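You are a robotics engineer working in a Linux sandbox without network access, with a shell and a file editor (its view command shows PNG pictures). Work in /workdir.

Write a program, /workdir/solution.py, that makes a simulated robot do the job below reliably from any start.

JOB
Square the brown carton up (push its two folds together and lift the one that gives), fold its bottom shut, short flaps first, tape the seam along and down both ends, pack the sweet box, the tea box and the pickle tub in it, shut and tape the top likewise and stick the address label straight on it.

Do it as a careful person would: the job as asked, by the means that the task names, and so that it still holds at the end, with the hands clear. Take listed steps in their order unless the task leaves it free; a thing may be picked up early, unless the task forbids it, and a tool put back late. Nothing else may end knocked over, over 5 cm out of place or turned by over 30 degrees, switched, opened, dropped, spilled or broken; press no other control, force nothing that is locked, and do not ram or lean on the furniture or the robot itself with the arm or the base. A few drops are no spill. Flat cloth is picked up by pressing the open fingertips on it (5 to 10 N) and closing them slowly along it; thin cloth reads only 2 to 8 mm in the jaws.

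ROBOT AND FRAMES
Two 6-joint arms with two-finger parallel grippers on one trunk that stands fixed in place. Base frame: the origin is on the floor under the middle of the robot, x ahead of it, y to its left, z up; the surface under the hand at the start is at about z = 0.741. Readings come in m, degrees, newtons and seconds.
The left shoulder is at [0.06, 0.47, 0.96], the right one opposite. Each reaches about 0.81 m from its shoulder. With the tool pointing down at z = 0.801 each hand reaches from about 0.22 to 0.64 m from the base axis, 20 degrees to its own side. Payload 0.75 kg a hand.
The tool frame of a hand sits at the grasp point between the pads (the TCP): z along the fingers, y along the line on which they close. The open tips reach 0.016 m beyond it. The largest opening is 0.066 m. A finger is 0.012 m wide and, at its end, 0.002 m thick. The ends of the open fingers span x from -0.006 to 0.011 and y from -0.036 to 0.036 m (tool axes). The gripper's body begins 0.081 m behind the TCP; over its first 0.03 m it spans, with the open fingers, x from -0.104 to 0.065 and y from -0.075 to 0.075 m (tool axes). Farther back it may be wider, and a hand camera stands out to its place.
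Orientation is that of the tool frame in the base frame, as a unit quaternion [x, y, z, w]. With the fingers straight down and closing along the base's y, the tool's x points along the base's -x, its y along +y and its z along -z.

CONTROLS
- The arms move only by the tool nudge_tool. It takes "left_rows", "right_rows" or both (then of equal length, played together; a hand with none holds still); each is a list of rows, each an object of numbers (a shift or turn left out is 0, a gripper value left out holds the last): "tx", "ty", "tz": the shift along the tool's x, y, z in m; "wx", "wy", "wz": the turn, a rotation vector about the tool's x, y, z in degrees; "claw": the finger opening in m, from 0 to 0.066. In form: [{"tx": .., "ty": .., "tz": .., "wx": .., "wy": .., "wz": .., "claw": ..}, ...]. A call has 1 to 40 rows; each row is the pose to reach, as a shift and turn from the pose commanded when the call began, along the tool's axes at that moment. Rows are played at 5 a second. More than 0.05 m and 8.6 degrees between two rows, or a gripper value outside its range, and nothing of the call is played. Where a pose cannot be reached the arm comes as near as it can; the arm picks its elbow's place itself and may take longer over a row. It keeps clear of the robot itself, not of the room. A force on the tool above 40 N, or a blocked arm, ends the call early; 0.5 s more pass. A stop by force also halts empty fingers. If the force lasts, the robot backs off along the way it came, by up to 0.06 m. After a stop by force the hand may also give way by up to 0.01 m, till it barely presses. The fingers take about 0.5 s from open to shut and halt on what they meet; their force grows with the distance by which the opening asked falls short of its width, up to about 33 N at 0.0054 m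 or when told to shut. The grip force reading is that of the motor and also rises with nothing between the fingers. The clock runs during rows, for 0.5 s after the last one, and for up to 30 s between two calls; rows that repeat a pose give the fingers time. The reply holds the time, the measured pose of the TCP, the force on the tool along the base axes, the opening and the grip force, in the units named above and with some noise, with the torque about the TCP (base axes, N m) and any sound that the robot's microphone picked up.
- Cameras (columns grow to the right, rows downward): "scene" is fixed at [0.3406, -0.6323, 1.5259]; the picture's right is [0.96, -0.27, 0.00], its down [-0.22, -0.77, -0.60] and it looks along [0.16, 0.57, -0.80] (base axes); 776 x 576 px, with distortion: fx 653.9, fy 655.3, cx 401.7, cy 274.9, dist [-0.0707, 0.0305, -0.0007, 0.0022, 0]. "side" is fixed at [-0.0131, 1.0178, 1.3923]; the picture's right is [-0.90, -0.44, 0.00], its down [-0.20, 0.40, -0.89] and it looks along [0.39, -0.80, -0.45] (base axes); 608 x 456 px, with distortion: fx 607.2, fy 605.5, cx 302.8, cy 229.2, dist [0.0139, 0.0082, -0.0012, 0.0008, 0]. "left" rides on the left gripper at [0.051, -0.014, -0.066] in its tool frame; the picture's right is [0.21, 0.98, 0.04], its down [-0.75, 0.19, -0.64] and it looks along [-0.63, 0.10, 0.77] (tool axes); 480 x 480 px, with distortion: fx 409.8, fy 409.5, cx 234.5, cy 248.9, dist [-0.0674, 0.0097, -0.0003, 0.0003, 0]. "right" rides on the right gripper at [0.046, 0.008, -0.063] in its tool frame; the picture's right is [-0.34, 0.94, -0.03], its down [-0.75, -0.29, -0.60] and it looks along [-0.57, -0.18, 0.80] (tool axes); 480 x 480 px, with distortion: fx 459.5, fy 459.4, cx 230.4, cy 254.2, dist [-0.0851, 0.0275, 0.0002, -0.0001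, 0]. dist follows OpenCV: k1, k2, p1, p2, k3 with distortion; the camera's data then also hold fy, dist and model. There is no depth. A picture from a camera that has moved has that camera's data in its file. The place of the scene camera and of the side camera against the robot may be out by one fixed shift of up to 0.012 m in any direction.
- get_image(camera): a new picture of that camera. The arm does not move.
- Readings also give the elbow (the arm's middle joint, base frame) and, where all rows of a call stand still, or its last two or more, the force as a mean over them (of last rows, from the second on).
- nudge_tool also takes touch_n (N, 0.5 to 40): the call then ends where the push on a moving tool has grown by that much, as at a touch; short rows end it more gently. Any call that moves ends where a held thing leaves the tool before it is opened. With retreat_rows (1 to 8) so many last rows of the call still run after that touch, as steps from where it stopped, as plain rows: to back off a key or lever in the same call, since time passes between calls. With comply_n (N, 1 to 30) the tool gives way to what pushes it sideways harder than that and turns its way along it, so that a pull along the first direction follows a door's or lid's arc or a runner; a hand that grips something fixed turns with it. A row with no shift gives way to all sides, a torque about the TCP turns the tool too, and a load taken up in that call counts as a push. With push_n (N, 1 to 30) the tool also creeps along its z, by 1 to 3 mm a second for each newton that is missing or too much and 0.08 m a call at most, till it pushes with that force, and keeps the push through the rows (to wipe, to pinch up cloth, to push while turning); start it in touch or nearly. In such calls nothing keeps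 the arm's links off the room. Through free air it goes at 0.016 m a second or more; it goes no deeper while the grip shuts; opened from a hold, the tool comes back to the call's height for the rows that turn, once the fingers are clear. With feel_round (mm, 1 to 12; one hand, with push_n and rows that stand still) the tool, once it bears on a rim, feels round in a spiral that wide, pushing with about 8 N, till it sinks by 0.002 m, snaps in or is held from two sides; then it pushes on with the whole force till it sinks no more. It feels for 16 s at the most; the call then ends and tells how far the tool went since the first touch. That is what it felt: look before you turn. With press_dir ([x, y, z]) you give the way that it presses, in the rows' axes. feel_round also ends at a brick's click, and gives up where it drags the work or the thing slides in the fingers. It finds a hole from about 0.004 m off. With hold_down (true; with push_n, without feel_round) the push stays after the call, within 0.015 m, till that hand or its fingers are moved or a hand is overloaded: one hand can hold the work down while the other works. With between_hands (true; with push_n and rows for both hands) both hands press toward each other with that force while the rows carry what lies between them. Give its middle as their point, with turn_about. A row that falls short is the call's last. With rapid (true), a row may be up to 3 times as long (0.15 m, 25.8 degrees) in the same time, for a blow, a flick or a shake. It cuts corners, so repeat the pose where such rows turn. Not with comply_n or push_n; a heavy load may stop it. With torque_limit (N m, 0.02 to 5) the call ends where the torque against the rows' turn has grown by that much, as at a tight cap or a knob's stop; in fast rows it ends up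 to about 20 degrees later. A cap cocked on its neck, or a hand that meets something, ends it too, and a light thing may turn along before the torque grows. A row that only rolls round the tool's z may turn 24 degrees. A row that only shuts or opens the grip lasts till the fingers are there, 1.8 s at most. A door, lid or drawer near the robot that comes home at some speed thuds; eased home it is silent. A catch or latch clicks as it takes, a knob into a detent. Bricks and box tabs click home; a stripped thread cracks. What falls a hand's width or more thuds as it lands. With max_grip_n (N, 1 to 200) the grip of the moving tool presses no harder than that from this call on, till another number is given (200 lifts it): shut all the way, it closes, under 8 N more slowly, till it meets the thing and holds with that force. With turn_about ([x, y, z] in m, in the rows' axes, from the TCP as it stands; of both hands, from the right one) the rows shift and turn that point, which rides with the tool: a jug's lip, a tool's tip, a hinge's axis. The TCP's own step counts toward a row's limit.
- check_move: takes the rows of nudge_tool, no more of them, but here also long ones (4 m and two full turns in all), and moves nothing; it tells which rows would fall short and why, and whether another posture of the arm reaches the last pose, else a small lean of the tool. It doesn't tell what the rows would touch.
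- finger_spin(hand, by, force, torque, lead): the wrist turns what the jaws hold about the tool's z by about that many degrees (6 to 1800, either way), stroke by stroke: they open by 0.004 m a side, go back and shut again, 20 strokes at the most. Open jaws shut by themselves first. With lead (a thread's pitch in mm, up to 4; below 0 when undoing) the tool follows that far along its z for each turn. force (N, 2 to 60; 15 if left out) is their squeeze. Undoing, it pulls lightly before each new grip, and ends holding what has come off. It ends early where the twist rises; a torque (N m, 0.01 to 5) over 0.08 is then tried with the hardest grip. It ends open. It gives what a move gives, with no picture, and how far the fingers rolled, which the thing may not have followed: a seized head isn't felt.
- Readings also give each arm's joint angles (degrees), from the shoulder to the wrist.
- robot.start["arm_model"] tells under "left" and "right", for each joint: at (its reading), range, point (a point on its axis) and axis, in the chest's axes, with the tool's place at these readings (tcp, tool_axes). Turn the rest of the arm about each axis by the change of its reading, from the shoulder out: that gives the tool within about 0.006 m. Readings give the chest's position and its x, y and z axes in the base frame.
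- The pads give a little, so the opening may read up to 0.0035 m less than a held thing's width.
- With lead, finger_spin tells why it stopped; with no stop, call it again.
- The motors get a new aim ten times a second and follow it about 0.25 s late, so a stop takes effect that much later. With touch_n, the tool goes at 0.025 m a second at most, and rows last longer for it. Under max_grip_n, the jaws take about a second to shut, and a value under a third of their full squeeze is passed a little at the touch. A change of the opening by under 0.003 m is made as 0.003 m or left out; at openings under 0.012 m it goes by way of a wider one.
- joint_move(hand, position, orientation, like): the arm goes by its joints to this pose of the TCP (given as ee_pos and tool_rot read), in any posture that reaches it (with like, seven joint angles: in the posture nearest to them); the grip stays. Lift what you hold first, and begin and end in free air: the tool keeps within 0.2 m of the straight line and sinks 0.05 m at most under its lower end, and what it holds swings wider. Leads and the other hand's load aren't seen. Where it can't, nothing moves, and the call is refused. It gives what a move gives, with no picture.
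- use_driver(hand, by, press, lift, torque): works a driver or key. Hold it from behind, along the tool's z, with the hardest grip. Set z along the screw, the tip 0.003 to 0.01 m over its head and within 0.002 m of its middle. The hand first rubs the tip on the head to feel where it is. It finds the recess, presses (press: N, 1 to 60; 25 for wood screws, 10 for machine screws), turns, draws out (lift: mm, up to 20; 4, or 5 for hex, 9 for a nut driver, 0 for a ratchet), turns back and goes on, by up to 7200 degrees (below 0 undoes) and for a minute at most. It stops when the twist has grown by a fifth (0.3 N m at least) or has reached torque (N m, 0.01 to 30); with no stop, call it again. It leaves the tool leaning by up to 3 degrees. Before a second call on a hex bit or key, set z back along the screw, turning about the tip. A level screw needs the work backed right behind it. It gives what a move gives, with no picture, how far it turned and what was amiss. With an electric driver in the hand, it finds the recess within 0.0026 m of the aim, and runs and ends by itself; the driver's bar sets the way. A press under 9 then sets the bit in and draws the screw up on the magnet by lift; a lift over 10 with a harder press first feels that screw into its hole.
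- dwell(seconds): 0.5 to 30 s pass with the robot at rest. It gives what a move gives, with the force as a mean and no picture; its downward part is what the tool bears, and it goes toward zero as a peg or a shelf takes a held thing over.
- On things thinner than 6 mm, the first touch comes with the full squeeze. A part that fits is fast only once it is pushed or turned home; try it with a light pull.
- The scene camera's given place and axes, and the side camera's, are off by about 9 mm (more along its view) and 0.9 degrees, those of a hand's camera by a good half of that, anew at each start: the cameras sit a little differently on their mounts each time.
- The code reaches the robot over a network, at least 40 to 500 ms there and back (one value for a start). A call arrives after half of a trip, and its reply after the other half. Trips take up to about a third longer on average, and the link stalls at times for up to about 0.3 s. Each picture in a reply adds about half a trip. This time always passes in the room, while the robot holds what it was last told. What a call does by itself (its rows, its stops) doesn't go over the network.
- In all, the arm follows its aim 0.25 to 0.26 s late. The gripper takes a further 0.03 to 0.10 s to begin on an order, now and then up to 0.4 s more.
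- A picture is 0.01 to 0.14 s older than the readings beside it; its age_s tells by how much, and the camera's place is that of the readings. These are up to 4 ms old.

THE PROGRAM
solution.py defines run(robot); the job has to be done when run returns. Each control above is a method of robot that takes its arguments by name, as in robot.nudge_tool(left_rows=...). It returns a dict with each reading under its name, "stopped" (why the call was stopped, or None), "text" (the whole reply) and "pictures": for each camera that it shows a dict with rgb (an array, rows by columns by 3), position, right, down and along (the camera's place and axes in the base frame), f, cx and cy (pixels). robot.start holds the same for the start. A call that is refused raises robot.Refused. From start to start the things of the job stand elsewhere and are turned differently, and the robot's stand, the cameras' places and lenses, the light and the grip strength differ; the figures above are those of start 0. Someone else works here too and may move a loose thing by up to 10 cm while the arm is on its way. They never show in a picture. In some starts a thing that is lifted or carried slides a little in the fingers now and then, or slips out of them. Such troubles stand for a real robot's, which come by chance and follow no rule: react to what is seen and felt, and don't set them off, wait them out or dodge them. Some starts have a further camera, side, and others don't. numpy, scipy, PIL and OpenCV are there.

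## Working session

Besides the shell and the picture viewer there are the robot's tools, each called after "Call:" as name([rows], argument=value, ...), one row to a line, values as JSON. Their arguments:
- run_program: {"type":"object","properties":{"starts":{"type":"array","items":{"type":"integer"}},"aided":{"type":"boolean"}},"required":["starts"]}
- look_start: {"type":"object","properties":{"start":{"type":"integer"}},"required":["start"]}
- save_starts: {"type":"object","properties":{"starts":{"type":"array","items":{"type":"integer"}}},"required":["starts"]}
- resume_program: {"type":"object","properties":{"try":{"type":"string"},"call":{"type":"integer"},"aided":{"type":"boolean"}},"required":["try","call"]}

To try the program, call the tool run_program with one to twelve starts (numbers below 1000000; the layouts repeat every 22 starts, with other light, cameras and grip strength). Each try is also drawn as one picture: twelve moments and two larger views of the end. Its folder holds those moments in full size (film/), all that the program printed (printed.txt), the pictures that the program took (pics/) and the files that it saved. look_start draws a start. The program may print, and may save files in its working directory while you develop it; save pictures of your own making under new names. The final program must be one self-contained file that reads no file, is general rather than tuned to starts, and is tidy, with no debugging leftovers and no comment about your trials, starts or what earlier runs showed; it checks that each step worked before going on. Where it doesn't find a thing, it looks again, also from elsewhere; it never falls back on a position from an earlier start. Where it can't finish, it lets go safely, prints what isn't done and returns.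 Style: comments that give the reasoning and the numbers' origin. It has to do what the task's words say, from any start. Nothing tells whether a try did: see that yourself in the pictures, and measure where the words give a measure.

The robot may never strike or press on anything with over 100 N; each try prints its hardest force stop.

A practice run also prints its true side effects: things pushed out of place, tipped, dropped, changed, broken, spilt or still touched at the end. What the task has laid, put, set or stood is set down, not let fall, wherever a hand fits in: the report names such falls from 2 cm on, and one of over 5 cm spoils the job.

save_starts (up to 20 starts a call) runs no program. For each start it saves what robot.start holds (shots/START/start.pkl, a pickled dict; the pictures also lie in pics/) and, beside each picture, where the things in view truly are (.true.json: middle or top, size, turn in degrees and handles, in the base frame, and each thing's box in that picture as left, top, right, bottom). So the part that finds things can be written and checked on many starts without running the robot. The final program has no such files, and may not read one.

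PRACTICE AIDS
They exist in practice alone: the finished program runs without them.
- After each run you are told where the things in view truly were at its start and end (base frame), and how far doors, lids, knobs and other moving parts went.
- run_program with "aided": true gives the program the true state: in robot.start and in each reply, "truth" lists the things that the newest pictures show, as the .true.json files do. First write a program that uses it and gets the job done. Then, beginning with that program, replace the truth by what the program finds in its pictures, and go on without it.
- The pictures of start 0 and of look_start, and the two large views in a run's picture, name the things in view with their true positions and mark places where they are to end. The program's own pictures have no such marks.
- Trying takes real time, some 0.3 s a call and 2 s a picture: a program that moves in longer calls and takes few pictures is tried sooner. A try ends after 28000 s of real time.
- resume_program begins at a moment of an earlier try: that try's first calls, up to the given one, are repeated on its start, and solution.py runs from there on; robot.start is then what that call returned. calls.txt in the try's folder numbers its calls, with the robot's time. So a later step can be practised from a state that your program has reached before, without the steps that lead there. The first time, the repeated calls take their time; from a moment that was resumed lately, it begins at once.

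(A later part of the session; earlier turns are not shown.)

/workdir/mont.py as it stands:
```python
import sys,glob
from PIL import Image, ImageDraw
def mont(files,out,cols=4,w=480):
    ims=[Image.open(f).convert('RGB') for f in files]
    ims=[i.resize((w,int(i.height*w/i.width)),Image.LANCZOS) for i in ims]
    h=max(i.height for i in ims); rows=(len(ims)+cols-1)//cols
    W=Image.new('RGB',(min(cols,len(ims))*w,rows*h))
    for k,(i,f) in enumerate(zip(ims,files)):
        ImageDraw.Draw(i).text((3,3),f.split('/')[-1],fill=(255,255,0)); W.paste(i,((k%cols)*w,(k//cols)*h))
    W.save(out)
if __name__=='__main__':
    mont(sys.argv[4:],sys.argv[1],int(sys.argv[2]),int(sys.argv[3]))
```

```bash
cd /workdir && cat an/calls.py; ./py an/calls.py 067_start1/ 197 224 | cut -c1-220; ./py an/calls.py 067_start13/ 196 222 | cut -c1-220
```

```text
"""./py an/calls.py RUN a b [top] : readings and truth of calls a..b"""
from dev import *
L=runlog(sys.argv[1]); a,b=map(int,sys.argv[2:4]); END_='top' if 'top' in sys.argv else 'bottom'; A={h:Arm(h) for h in SIDE}
for e in L:
    if a<=e['n']<=b and e['kind'] not in('start',):
        r=e['reply']; s=f"{e['n']} {e['kind'][:1]}"
        if e['kind']!='get_image':
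            for j,h in enumerate(SIDE):
                if h+'_rows' in e['kw'] or e['kw'].get('hand')==h or 'both' in sys.argv:
                    A[h].errors=e['errors'][j]; A[h].read(r); s+=f" {h[0]}{len(e['kw'].get(h+'_rows',[]))} {I(A[h].pose@TIP*1e3)} F{I(A[h].force)} w{A[h].width*1e3:.0f}"
        else: s+=' '+e['kw']['camera']
        T={t['name']:t for t in r.get('truth') or []}; c=T.get('brown carton'); g=lambda n:(lambda v:'?' if v is None else round(v))(T.get('brown carton '+n,{}).get('now'))
        if c: s+=f" C{I(np.array(c['centre'])*1e3)} y{c['yaw']:.0f} t{c['tilt']} w{g('left wall')} "+str([g(n+f' {END_} flap') for n in('left','right','front','back')]).replace("'","").replace(' ','')
        for n in sys.argv[4:]:
            for k,t in T.items():
                if n in k and 'carton' not in k: s+=f" {n}{I(np.array(t['centre'])*1e3)} y{t['yaw']:.0f} t{t['tilt']}"
        print(s,r.get('heard') or '',(r.get('stopped') or '')[:70])
197 g scene C[366,-137,871] y-27 t90 w84 [21,1,0,0]  
198 j r0 [489,-127,1019] F[-7,-6,-2] w66 C[366,-137,871] y-27 t90 w84 [21,1,0,0]  
199 n l4 [306,69,1101] F[-5,4,-3] w30 C[366,-137,871] y-27 t90 w84 [21,1,0,0]  
200 j l0 [290,-16,974] F[2,-2,3] w30 C[366,-137,871] y-27 t90 w84 [21,1,0,0]  
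201 n r7 [479,-120,942] F[5,4,2] w66 C[366,-137,871] y-27 t90 w84 [21,1,0,0]  
202 n l2 [290,-16,972] F[1,-1,3] w30 r2 [478,-120,942] F[-1,-1,-2] w66 C[366,-137,871] y-27 t90 w84 [21,1,0,0]  
203 n l23 [361,-50,912] F[1,-3,7] w30 r23 [477,-118,942] F[7,4,0] w66 C[376,-149,871] y-25 t90 w87 [104,2,-1,0]  
204 n l7 [360,-46,901] F[1,-3,10] w30 r7 [478,-120,977] F[0,0,-3] w66 C[375,-148,872] y-25 t90 w87 [117,1,-1,0]  
205 n l20 [360,-46,899] F[2,-3,8] w30 r20 [412,-87,928] F[3,1,4] w66 C[371,-147,873] y-26 t90 w88 [117,85,-1,0]  
206 n r5 [406,-86,909] F[3,0,5] w66 C[371,-147,873] y-26 t90 w88 [117,101,-1,0]  
207 n l8 [279,-11,951] F[2,-7,0] w30 r8 [404,-86,907] F[3,1,10] w66 C[369,-147,871] y-26 t90 w88 [101,101,-1,0]  
208 n l4 [279,-10,949] F[1,-4,-2] w66 C[369,-147,871] y-26 t90 w88 [101,101,-1,0]  
209 j l0 [312,0,1058] F[-1,0,-4] w66 C[369,-147,871] y-26 t90 w88 [101,101,-1,0]  
210 j l0 [321,70,1101] F[-7,7,-7] w66 C[369,-147,871] y-26 t90 w88 [101,101,-1,0]  
211 d C[369,-147,871] y-26 t90 w88 [101,101,-1,0]  
212 g left C[369,-147,871] y-26 t90 w88 [101,101,-1,0]  
213 g scene C[369,-147,871] y-26 t90 w88 [101,101,-1,0]  
214 n l4 [321,69,1101] F[-5,5,-4] w0 C[369,-147,871] y-26 t90 w88 [101,101,-1,0]  
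215 j l0 [392,43,1091] F[5,-8,3] w0 C[369,-147,871] y-26 t90 w88 [101,101,-1,0]  
216 j l0 [392,53,983] F[4,-6,0] w0 C[369,-147,871] y-26 t90 w88 [101,101,-1,0]  
217 n l28 [355,-14,909] F[-5,12,6] w0 r28 [399,-87,898] F[0,-2,5] w65 C[389,-191,871] y-6 t90 w87 [109,94,2,14]  
218 n l2 [355,-15,909] F[-4,10,12] w0 C[390,-191,871] y-6 t90 w87 [109,94,2,15]  
219 n r7 [389,-108,1014] F[0,-1,-3] w66 C[389,-193,871] y-7 t90 w88 [80,88,1,14]  
220 j r0 [307,-116,1148] F[4,4,2] w66 C[389,-193,871] y-7 t90 w88 [80,88,1,14]  
221 j r0 [304,-190,1104] F[2,2,3] w66 C[389,-193,871] y-7 t90 w88 [80,88,1,14]  
222 d C[389,-193,871] y-7 t90 w88 [80,88,1,14]  
223 g right C[389,-193,871] y-7 t90 w88 [80,88,1,14]  
224 g scene C[389,-193,871] y-7 t90 w88 [80,88,1,14]  
196 n l14 [441,78,889] F[-4,2,1] w0 r14 [541,-88,981] F[3,3,1] w2 C[393,-64,874] y-96 t91 w80 [1,0,0,0]  
197 n l3 [434,116,896] F[5,-3,-4] w0 C[393,-64,874] y-96 t91 w80 [1,0,0,0]  
198 n r2 [540,-65,980] F[-4,-4,5] w2 C[389,-48,873] y-100 t90 w87 [1,0,0,0]  
199 n l4 [433,116,896] F[4,-2,-4] w66 C[389,-48,873] y-100 t90 w87 [1,0,0,0]  
200 j l0 [573,282,896] F[-1,0,-5] w66 C[389,-48,873] y-100 t90 w87 [1,0,0,0]  
201 j l0 [377,81,1099] F[1,0,-3] w66 C[389,-48,873] y-100 t90 w87 [1,0,0,0]  
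202 d C[389,-48,873] y-100 t90 w87 [1,0,0,0]  
203 g left C[389,-48,873] y-100 t90 w87 [1,0,0,0]  
204 g scene C[389,-48,873] y-100 t90 w87 [1,0,0,0]  
205 j l0 [504,51,1131] F[-7,3,-3] w66 C[389,-48,873] y-100 t90 w87 [1,0,0,0]  
206 j l0 [524,79,973] F[-10,4,0] w66 C[389,-48,873] y-100 t90 w87 [1,0,0,0]  
207 n l2 [524,79,973] F[-9,4,0] w66 C[389,-48,873] y-100 t90 w87 [1,0,0,0]  
208 n l26 [537,6,961] F[-1,12,23] w66 C[401,-89,867] y-102 t91 w99 [8,0,0,-2]  
209 n l6 [518,49,984] F[10,-5,-2] w66 C[384,-67,867] y-99 t90 w96 [1,0,0,-1]  
210 n r4 [540,-65,972] F[1,0,2] w30 C[385,-63,867] y-98 t90 w93 [1,0,0,-5]  
211 n r3 [537,-83,1003] F[1,0,-3] w30 C[385,-63,867] y-98 t90 w93 [1,0,0,-5]  
212 j l0 [470,60,1125] F[8,-5,3] w66 C[385,-63,867] y-98 t90 w93 [1,0,0,-5]  
213 j l0 [376,57,1102] F[6,-4,2] w66 C[385,-63,867] y-98 t90 w93 [1,0,0,-5]  
214 d C[385,-63,867] y-98 t90 w93 [1,0,0,-5]  
215 g left C[385,-63,867] y-98 t90 w93 [1,0,0,-5]  
216 n r4 [537,-82,1008] F[3,2,-1] w66 C[385,-63,867] y-98 t90 w93 [1,0,0,-5]  
217 j r0 [357,-173,1101] F[4,2,2] w66 C[385,-63,867] y-98 t90 w93 [1,0,0,-5]  
218 d C[385,-63,867] y-98 t90 w93 [1,0,0,-5]  
219 g right C[385,-63,867] y-98 t90 w93 [1,0,0,-5]  
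220 g scene C[385,-63,867] y-98 t90 w93 [1,0,0,-5]  
221 j l0 [303,457,1143] F[2,-1,4] w66 C[385,-63,867] y-98 t90 w93 [1,0,0,-5]  
222 n r4 [357,-173,1102] F[4,2,1] w30 C[385,-63,867] y-98 t90 w93 [1,0,0,-5]  
```

```bash
cd /workdir && cat src/b_arm.py | sed -n 1,340p
```

```text
# ======================================================================== moving

SAG = np.radians([0, .16, .13, 1., .15, 0])       # how far the soft joints yield, per N m
GIVE = np.radians([.67, .3, .23, .8, .26, 1.])    # the same under a push, which the motors do not offset
ROW_KEYS = ('tx', 'ty', 'tz', 'wx', 'wy', 'wz')


class Arm:
    """One arm's state. Poses are true ones: the readings, corrected by `errors`."""

    def __init__(self, hand):
        self.hand = hand
        # Joint offsets (6, rad), shift and tilt of the arm's foot (3 + 3), and of its camera (3 + 3).
        self.errors = np.zeros(18)
        self.drag = np.zeros(6)         # -1..1: which way each joint's friction last held it back
        self.trim = np.zeros(3)         # added to the aim where the hand came to rest beside it
        self.idle = True                # it may be moved out of the other arm's way
        self.carry(False)

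    def carry(self, holding, load=(), weight=(0., TIP)):
        """Note what the hand holds: its boxes, and its weight (N) with the point where that acts, in tool axes."""
        self.holding, self.load, self.weight = holding, load, weight
        self.grasp = self.width if holding else 0.

    def foot(self):
        base = shoulder(self.hand)
        return Pose(base + self.errors[6:9], from_vec(self.errors[9:12])) @ Pose(-base)

    def pose_at(self, q):
        return self.foot() @ chain(self.hand, q + self.errors[:6])[0]

    def solve(self, pose, flip):
        q = inverse(self.hand, self.foot().inv() @ pose, flip)
        return None if q is None else q - self.errors[:6]

    def read(self, reply):
        self.q = np.radians(np.delete(reply[self.hand + '_joint angles'], 2))
        self.reading = Pose(reply[self.hand + '_ee_pos'], chain(self.hand, self.q)[0].R)
        self.force = np.array(reply.get(self.hand + '_mean force', reply[self.hand + '_ft_force']))
        self.width = reply[self.hand + '_width']

    @property
    def pose(self):
        # The position is read more finely than the joint angles are.
        return self.pose_at(self.q).shifted(self.reading.p - chain(self.hand, self.q)[0].p)

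    def order_for(self, q, ease=1.):
        """The pose to order so that the joints, which sag and stick, come to rest at q."""
        self.drag = ease * np.clip(self.drag + np.degrees(q - self.aim_q) / .4, -1, 1)
        self.aim_q = q
        torque = gravity_torques(self.hand, q)
        friction = np.radians([.2, .12 + .064 * abs(torque[1]), .36, .16, .14, .24])
        lift = GIVE * push_torques(self.hand, q, self.weight[0] * UP, self.weight[1])
        return chain(self.hand, q - SAG * torque + lift + self.drag * friction)[0]

    @property
    def flipped(self):
        return self.aim_q[4] + self.errors[4] < 0

    def pressing(self, pose, force, at=TIP):
        """The aim under which the soft arm stays at `pose` while its point `at` exerts `force`."""
        q = self.solve(pose, self.flipped)
        if q is None:
            raise OutOfReach(f'the {self.hand} arm does not reach')
        return self.pose_at(q + GIVE * push_torques(self.hand, q, force, at))

    def take_stock(self):
        """After a stop the robot orders the pose that it measures, and sags from there."""
        self.aim, self.aim_q, self.drag, self.trim = self.pose, self.q, np.zeros(6), np.zeros(3)
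        self.order = self.order_for(self.q)

    def follow(self, poses, flip):
        """Joint angles along the poses in one posture, or None where it does not reach them smoothly."""
        path = []
        for pose in poses:
            q = self.solve(pose, flip)
            # A straight wrist or elbow is avoided: there a small step needs a large turn of the joints.
            if q is None or (q < JOINT_LOW + .05).any() or (q > JOINT_HIGH - .05).any() or abs(q[4]) < .12 or q[2] < .5:
                return None
            if path and np.abs(q - path[-1]).max() > .9:
                return None
            path.append(q)

    def clearance(self, q, opening, solids, finger_solids=None, load=None):
        """The least gap between the arm and the solids. The fingers may be given solids of their own."""
        tool, joints, _ = chain(self.hand, q + self.errors[:6])
        tool = self.foot() @ tool
        links = link_points(joints)
        gaps = solids.distance(np.concatenate([links, tool @ BODY_POINTS]))
        gaps[:len(links)] -= LINK_RADIUS
        near = finger_points(round(opening, 3))
        if load is not None:
            near = np.concatenate([near, load])
        return float(min(gaps.min(), (finger_solids or solids).distance(tool @ near).min()))

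    def boxes(self, q=None, opening=None):
        q = self.q if q is None else q
        own = arm_boxes(self.hand, q + self.errors[:6], self.width if opening is None else opening)
        return [b.moved(self.foot()) for b in own] + [b.moved(self.pose_at(q)) for b in self.load]


class Body:
    """Both arms: straight moves by rows, and moves by the joints round what is in the way."""

    def __init__(self, robot):
        self.robot = robot
        self.left, self.right = self.arms = Arm('left'), Arm('right')
        self.things = {}                # name: boxes of all that the arms have to keep clear of
        self.scene_errors = np.zeros(6)     # shift and tilt of the scene camera
        self.chance = np.random.default_rng(0)
        self.heard = ''                 # the sounds since this was last emptied
        self.note(robot.start)
        for arm in self.arms:
            arm.take_stock()

    def note(self, reply):
        self.reply = reply
        self.heard += str(reply.get('heard') or '')
        for arm in self.arms:
            arm.read(reply)
            if reply.get('stopped'):
                arm.take_stock()
        for arm in self.arms:
            if arm.width < arm.grasp - .012 or arm.holding and f'({arm.hand} hand): the held thing left' in str(reply.get('stopped')):
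                name = arm.holding.name
                arm.carry(False)
                raise Missed(f'the {name} slipped out of the hand')
        return not reply.get('stopped')

    def other(self, arm):
        return self.right if arm is self.left else self.left

    def solids(self, arm=None, without=(), extra=()):
        """What stands in the room; for an arm, the other arm as well."""
        boxes = TRUNK + [b for name, bs in self.things.items() if name not in without for b in bs] + list(extra)
        return Solids(boxes + (self.other(arm).boxes() if arm else []))

    def play(self, rows, claws, ease=1., **options):
        """Play one pose a row for each arm in `rows`. False if the robot stopped early."""
        first, count = 0, len(next(iter(rows.values())))
        while first < count:
            angles = {arm: [arm.solve(pose.shifted(arm.trim), arm.flipped)
                            for pose in poses[first:first + 40]] for arm, poses in rows.items()}
            if any(q is None or (q < JOINT_LOW).any() or (q > JOINT_HIGH).any() for path in angles.values() for q in path):
                raise OutOfReach('an arm does not reach')
            call = {}
            for arm, path in angles.items():
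                start = arm.order.inv()
                steps = [start @ arm.order_for(q, ease) for q in path]
                arm.order, arm.aim = arm.order @ steps[-1], rows[arm][first + len(path) - 1]
                call[arm.hand + '_rows'] = [
                    dict(zip(ROW_KEYS, [*s.p.tolist(), *np.degrees(to_vec(s.R)).tolist()])) for s in steps]
                if claws.get(arm) is not None:
                    for row, claw in zip(call[arm.hand + '_rows'], np.broadcast_to(claws[arm], count)[first:]):
                        row['claw'] = float(claw)
            if self.note(self.robot.nudge_tool(**call, **options)):
                first += 40
                continue
            # Card that slides off both fingers is reported as lost even if the hand only pushed it.
            stop = re.search(r'in row (\d+) .* the held thing left', self.reply['stopped'])
            if not stop:
                return False
            first += int(stop[1])
            self.move_both({arm: [poses[first - 1]] for arm, poses in rows.items()}, rest=0)
        return True

    def move(self, arm, poses, step=.025, turn=7., rest=1, claw=None, **options):
        """Go straight through the poses. `rest` rows at the end let the lagging arm arrive."""
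        poses = between([arm.aim] + (poses if isinstance(poses, list) else [poses]), step, turn)[1:]
        return self.play({arm: poses + poses[-1:] * rest}, {arm: claw}, **options)

    def move_both(self, ways, step=.025, turn=7., rest=1, **options):
        """As move, for both arms in step; `ways` gives each as many poses."""
        rows = {arm: [arm.aim] for arm in ways}
        for goals in zip(*ways.values()):
            pairs = [(rows[arm][-1], goal) for arm, goal in zip(ways, goals)]
            n = max(len(between(pair, step, turn)) - 1 for pair in pairs)
            for arm, (a, b) in zip(ways, pairs):
                rows[arm] += [a.toward(b, k / n) for k in range(1, n + 1)]
        return self.play({arm: r[1:] + r[-1:] * rest for arm, r in rows.items()}, {}, **options)

    def grip(self, arm, opening, **options):
        self.move(arm, arm.aim, rest=3, claw=opening, **options)
        return arm.width

    def settle(self, *arms):
        """Take out most of what the hands, in free air, still lie off their aims."""
        for arm in arms:
            arm.trim = np.clip(arm.trim + .75 * (arm.aim.p - arm.pose.p), -.012, .012)
        self.move_both({arm: [arm.aim] for arm in arms})

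    def creep(self, arm, goal, stages=3):
        """Go straight to the goal in stages, and before each take out what the hand lies beside its line."""
        start, way = arm.aim, unit(goal.p - arm.aim.p)
        for k in range(1, stages + 1):
            off = arm.aim.p - arm.pose.p
            arm.trim = np.clip(arm.trim + .75 * (off - way * (off @ way)), -.012, .012)
            if not self.move(arm, start.toward(goal, k / stages), step=.008):
                return False
        return True

    def wait(self, seconds):
        self.note(self.robot.dwell(seconds=seconds))

    def route(self, arm, goal, margin):
        """Joint angles to pass on the way to `goal`: none, or the shortest free one of many random detours."""
        solids, load, start = self.solids(arm), skin_of(arm.load), arm.q
        lever = np.array([.6, .6, .45, .2, .25, .14]) + (.1 if arm.load else 0)    # metres swept per radian

        def gap(q):
            return arm.clearance(q, arm.width, solids, load=load)

        ends = [(q, gap(q) - .002) for q in (start, goal)]

        def free(a, b):
            n = int(norm((b - a) * lever) / .02) + 2
            for k in sorted(range(1, n + 1), key=lambda k: -(k & -k)):      # coarse steps first
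                q = a + (b - a) * k / n
                # The ends may lie nearer to things than the margin; it grows with the way from them.
                if gap(q) < min(margin, *(g + .12 * norm((q - end) * lever) for end, g in ends)):
                    return False
            return True

        def detour(q):
            return np.clip(q + self.chance.normal([0, -.3, -.1, 0, 0, 0], [.3, .25, .3, .4, .4, .4]) * self.chance.uniform(.2, 1.5),
                           JOINT_LOW + .1, JOINT_HIGH - .1)

        def way_out(q):
            """The roomiest of some places to which the hand can go straight from q."""
            paths = [arm.follow([arm.pose_at(q).back(.03).shifted(shift)], q[4] + arm.errors[4] < 0) for shift in self.chance.normal(.04 * UP, .04, (60, 3))]
            return max([q] + [path[0] for path in paths if path is not None and free(q, path[0])], key=gap)

        if free(start, goal):
            return []
        for count in (40, 100, 300, 600):
            first, last = ([way_out(start)], [way_out(goal)]) if count > 40 else ([], [])
            ways = [[]] + [[detour(start + (goal - start) * self.chance.random())] for _ in range(count)]
            ways += [[detour(start), detour(goal)] for _ in range(count)]
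            ways = [first + w + last for w in ways if all(q[2] > .5 and abs(q[4]) > .1 and chain(arm.hand, q)[1][3, 0] > .1 for q in w)]
            for way in sorted(ways, key=lambda w: np.linalg.norm(np.diff([start, *w, goal], axis=0) * lever, axis=1).sum()):
                if all(free(a, b) for a, b in zip([start, *way], [*way, goal])):
                    return way
        raise NoRoom(f'no free way for the {arm.hand} arm')

    def go(self, arm, goal, margin=.03):
        """Move by the joints, through free air, to the joint angles `goal`."""
        arm.trim = np.zeros(3)
        for q in self.route(arm, goal, margin) + [goal]:
            self.swing(arm, q)

    def swing(self, arm, q, depth=0):
        start = arm.aim_q = arm.q
        order = arm.order_for(q)
        try:
            reply = self.robot.joint_move(hand=arm.hand, position=order.p.tolist(), like=np.insert(np.degrees(q), 2, 0).tolist(),
                                          orientation=Rotation.from_matrix(order.R).as_quat().tolist())
        except self.robot.Refused as refusal:
            # joint_move refuses ways that bulge or sink much; their halves do so less.
            if depth == 3:
                raise Failed(f'the {arm.hand} arm cannot go on: {refusal}')
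            self.swing(arm, (start + q) / 2, depth + 1)
            self.swing(arm, q, depth + 1)
            return
        arm.aim, arm.order = arm.pose_at(q), order
        if not self.note(reply):
            raise Failed(f'the {arm.hand} arm was stopped on its way')

    def park(self, arm):
        """Fold the arm up over its own side of the trunk, out of the other's way."""
        self.go(arm, np.radians([5, -35, 105, 0, 85, 0]))
        arm.idle = True

    def choose(self, move, ignored=(), alone=False, enough=.02):
        """The best option of a move that the arm can follow, as (joint angles, poses, ...).

        Costs count in metres of clearance, and more clearance than `enough` earns nothing.
        """
        arm, best, best_score = getattr(self, move.hand), None, -np.inf
        solids = [self.solids(None if alone else arm, (*ignored, *move.ignores, *more)) for more in ((), move.touches)]
        load = skin_of(move.load)
        for option in sorted(move.options, key=lambda o: o[0]):
            if enough - option[0] <= best_score:
                break
            poses = between(option[1], .04, 12.)
            for flip in (False, True):
                path = arm.follow(poses, flip)
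                if path is None:
                    continue
                cost = option[0] + .0005 * np.abs(path[0] - arm.q).max() + .02 * max(0., .45 - np.abs(path[:, 4]).min())
                gap = enough
                for q in path[::-1]:
                    gap = min(gap, arm.clearance(q, move.opening, *solids, load))
                    if gap < move.least or gap - cost <= best_score:
                        break
                else:
                    best, best_score = (path, *option[1:]), gap - cost
        if best is None:
            raise NoRoom(f'the {arm.hand} arm finds no room for its move')
        return best

    def can(self, move, ignored=()):
        with suppress(NoRoom):
            return self.choose(move, ignored, alone=True, enough=max(move.least, .006))

    def begin(self, move, margin=.025, alone=False):
        """Bring the hand, opened as the move needs it, to where the move begins. Gives (poses, ...)."""
        arm = getattr(self, move.hand)
        other = self.other(arm)
        path, *chosen = self.choose(move, alone=alone or other.idle)
        if other.idle:
            passing = [*np.linspace(arm.q, path[0], 12), *path]
            if min(arm.clearance(q, OPEN, Solids(other.boxes()), load=skin_of(arm.load)) for q in passing) < .05:
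                self.park(other)
        if not arm.holding and abs(arm.width - move.opening) > .003:
            self.grip(arm, move.opening)
        self.go(arm, path[0], margin)
        arm.idle = False
        return chosen


class Move:
    """The ways in which a hand can do something, as options of (cost, poses, ...).

    The whole arm may come near the things that it `ignores`; the fingers and their load may
    also come near those that it `touches`. To all else the gap is to be `least` or more.
    """

    def __init__(self, hand, opening, options, ignores=(), touches=(), load=(), least=.003):
        self.hand, self.opening, self.options = hand, opening, options
        self.ignores, self.touches, self.load, self.least = ignores, touches, load, least
```

```bash
cd /workdir && ./py an/calls.py 067_start13/ 240 252 both | cut -c1-220; ./py an/calls.py 067_start13/ 206 209 both;  for s in 1 3 16; do n=$(grep -A2 "squaring it up" runs/067_start$s/log.txt | grep -o "track #[0-9]*" | head -1 | cut -d'#' -f2); ./py an/calls.py 067_start$s/ $((n+2)) $((n+5)) both; done; grep -h "^track\|^--" runs/060_start13/log.txt | cut -c1-150 | head -20
```

```text
240 j l0 [353,25,1015] F[4,-6,1] w30 r0 [548,-127,1016] F[-10,-6,-4] w66 C[428,-128,867] y-32 t90 w84 [1,0,0,-5]  
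241 j l0 [357,-2,971] F[0,-1,2] w30 r0 [548,-127,1016] F[-10,-7,-4] w66 C[428,-128,867] y-32 t90 w84 [1,0,0,-5]  
242 n l0 [357,-3,971] F[0,0,3] w30 r7 [539,-119,939] F[9,6,1] w66 C[428,-128,867] y-32 t90 w84 [1,0,0,-5]  
243 n l2 [356,-3,969] F[1,-1,3] w30 r2 [539,-120,940] F[10,6,0] w66 C[428,-128,867] y-32 t90 w84 [1,0,0,-5]  
244 n l23 [424,-50,936] F[-4,4,16] w30 r23 [533,-117,941] F[9,6,0] w66 C[409,-179,867] y-1 t90 w49 [10,2,-5,-14]  
245 n l7 [424,-50,933] F[0,-1,24] w30 r7 [537,-121,978] F[-2,-1,-3] w66 C[409,-179,867] y-1 t90 w49 [10,2,-5,-16]  
246 n l20 [425,-48,927] F[-5,7,22] w30 r20 [496,-91,958] F[3,-6,18] w66 C[404,-174,867] y-1 t90 w47 [10,40,-5,-30]  
247 n l0 [425,-48,927] F[-6,6,22] w30 r5 [497,-93,954] F[9,-2,26] w66 C[404,-174,867] y-1 t90 w47 [10,40,-5,-30]  
248 n l0 [425,-48,927] F[-4,5,23] w29 r4 [500,-94,950] F[5,-6,30] w66 C[404,-173,867] y-1 t90 w47 [10,41,-5,-31]  
249 n l0 [425,-48,927] F[-4,4,23] w29 r4 [504,-95,945] F[4,-8,33] w66 C[404,-173,867] y-1 t90 w47 [10,40,-5,-31]  
250 n l0 [425,-48,927] F[-4,5,24] w29 r4 [508,-97,940] F[4,-9,35] w66 C[404,-173,867] y-1 t90 w47 [10,40,-6,-31]  
251 n l0 [425,-47,927] F[-4,5,23] w29 r4 [512,-98,935] F[4,-10,37] w66 C[404,-172,867] y-1 t90 w47 [11,40,-6,-30]  
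252 n l8 [361,15,936] F[8,-7,-9] w30 r8 [476,-75,898] F[1,-3,33] w66 C[370,-125,863] y2 t86 w59 [9,22,-15,-25]  
206 j l0 [524,79,973] F[-10,4,0] w66 r0 [540,-65,980] F[-7,-5,4] w2 C[389,-48,873] y-100 t90 w87 [1,0,0,0]  
207 n l2 [524,79,973] F[-9,4,0] w66 r0 [540,-65,980] F[-7,-6,3] w2 C[389,-48,873] y-100 t90 w87 [1,0,0,0]  
208 n l26 [537,6,961] F[-1,12,23] w66 r0 [558,-88,972] F[1,-7,1] w3 C[401,-89,867] y-102 t91 w99 [8,0,0,-2]  
209 n l6 [518,49,984] F[10,-5,-2] w66 r0 [539,-65,974] F[-4,-3,2] w2 C[384,-67,867] y-99 t90 w96 [1,0,0,-1]  
166 j l0 [511,121,1047] F[-7,3,-2] w66 r0 [480,-66,977] F[-5,-5,4] w2 C[331,-27,872] y-101 t90 w79 [0,1,0,0]  
167 j l0 [457,82,979] F[-3,1,2] w66 r0 [480,-66,977] F[-3,-4,4] w2 C[331,-27,872] y-101 t90 w79 [0,1,0,0]  
168 n l2 [457,82,977] F[1,-2,2] w66 r0 [480,-66,977] F[-5,-5,4] w2 C[331,-27,872] y-101 t90 w79 [0,1,0,0]  
169 n l26 [461,-1,948] F[0,10,22] w65 r0 [492,-78,976] F[0,-7,4] w3 C[332,-71,871] y-104 t90 w95 [45,1,0,-1]  
2 g scene C[405,-103,749] y-92 t0 w2 [0,0,0,0]  
3 j l0 [320,343,1130] F[5,-2,3] w66 r0 [385,-147,959] F[2,2,1] w66 C[405,-103,749] y-92 t0 w2 [0,0,0,0]  
4 d l0 [320,343,1130] F[6,-2,3] w66 r0 [385,-147,959] F[2,2,1] w66 C[405,-103,749] y-92 t0 w2 [0,0,0,0]  
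5 g left C[405,-103,749] y-92 t0 w2 [0,0,0,0]  
204 n l2 [459,83,962] F[-8,3,0] w66 r0 [482,-65,965] F[-5,-6,4] w3 C[339,-41,860] y-100 t90 w85 [0,0,0,0]  
205 n l26 [465,-3,937] F[-5,12,20] w65 r0 [495,-78,964] F[0,-5,3] w3 C[347,-69,859] y-103 t90 w94 [44,0,0,-1]  
206 n l6 [457,54,974] F[7,-4,-1] w66 r0 [485,-67,965] F[-3,-4,4] w3 C[340,-55,859] y-101 t90 w91 [21,0,0,0]  
207 n l0 [457,54,974] F[8,-5,-2] w66 r4 [481,-63,962] F[-1,-2,2] w30 C[340,-55,859] y-101 t90 w91 [21,0,0,0]  
-- finding the things
-- planning where to work
-- making room
```

```bash
cd /workdir && python3 mont.py v/m.png 3 500 runs/067_start13/p/203_left.png runs/067_start13/p/204_scene.png runs/067_start13/p/215_left.png runs/067_start13/p/219_right.png runs/067_start13/p/237_scene.png runs/067_start13/p/262_scene.png
```

```text
(no output)
```

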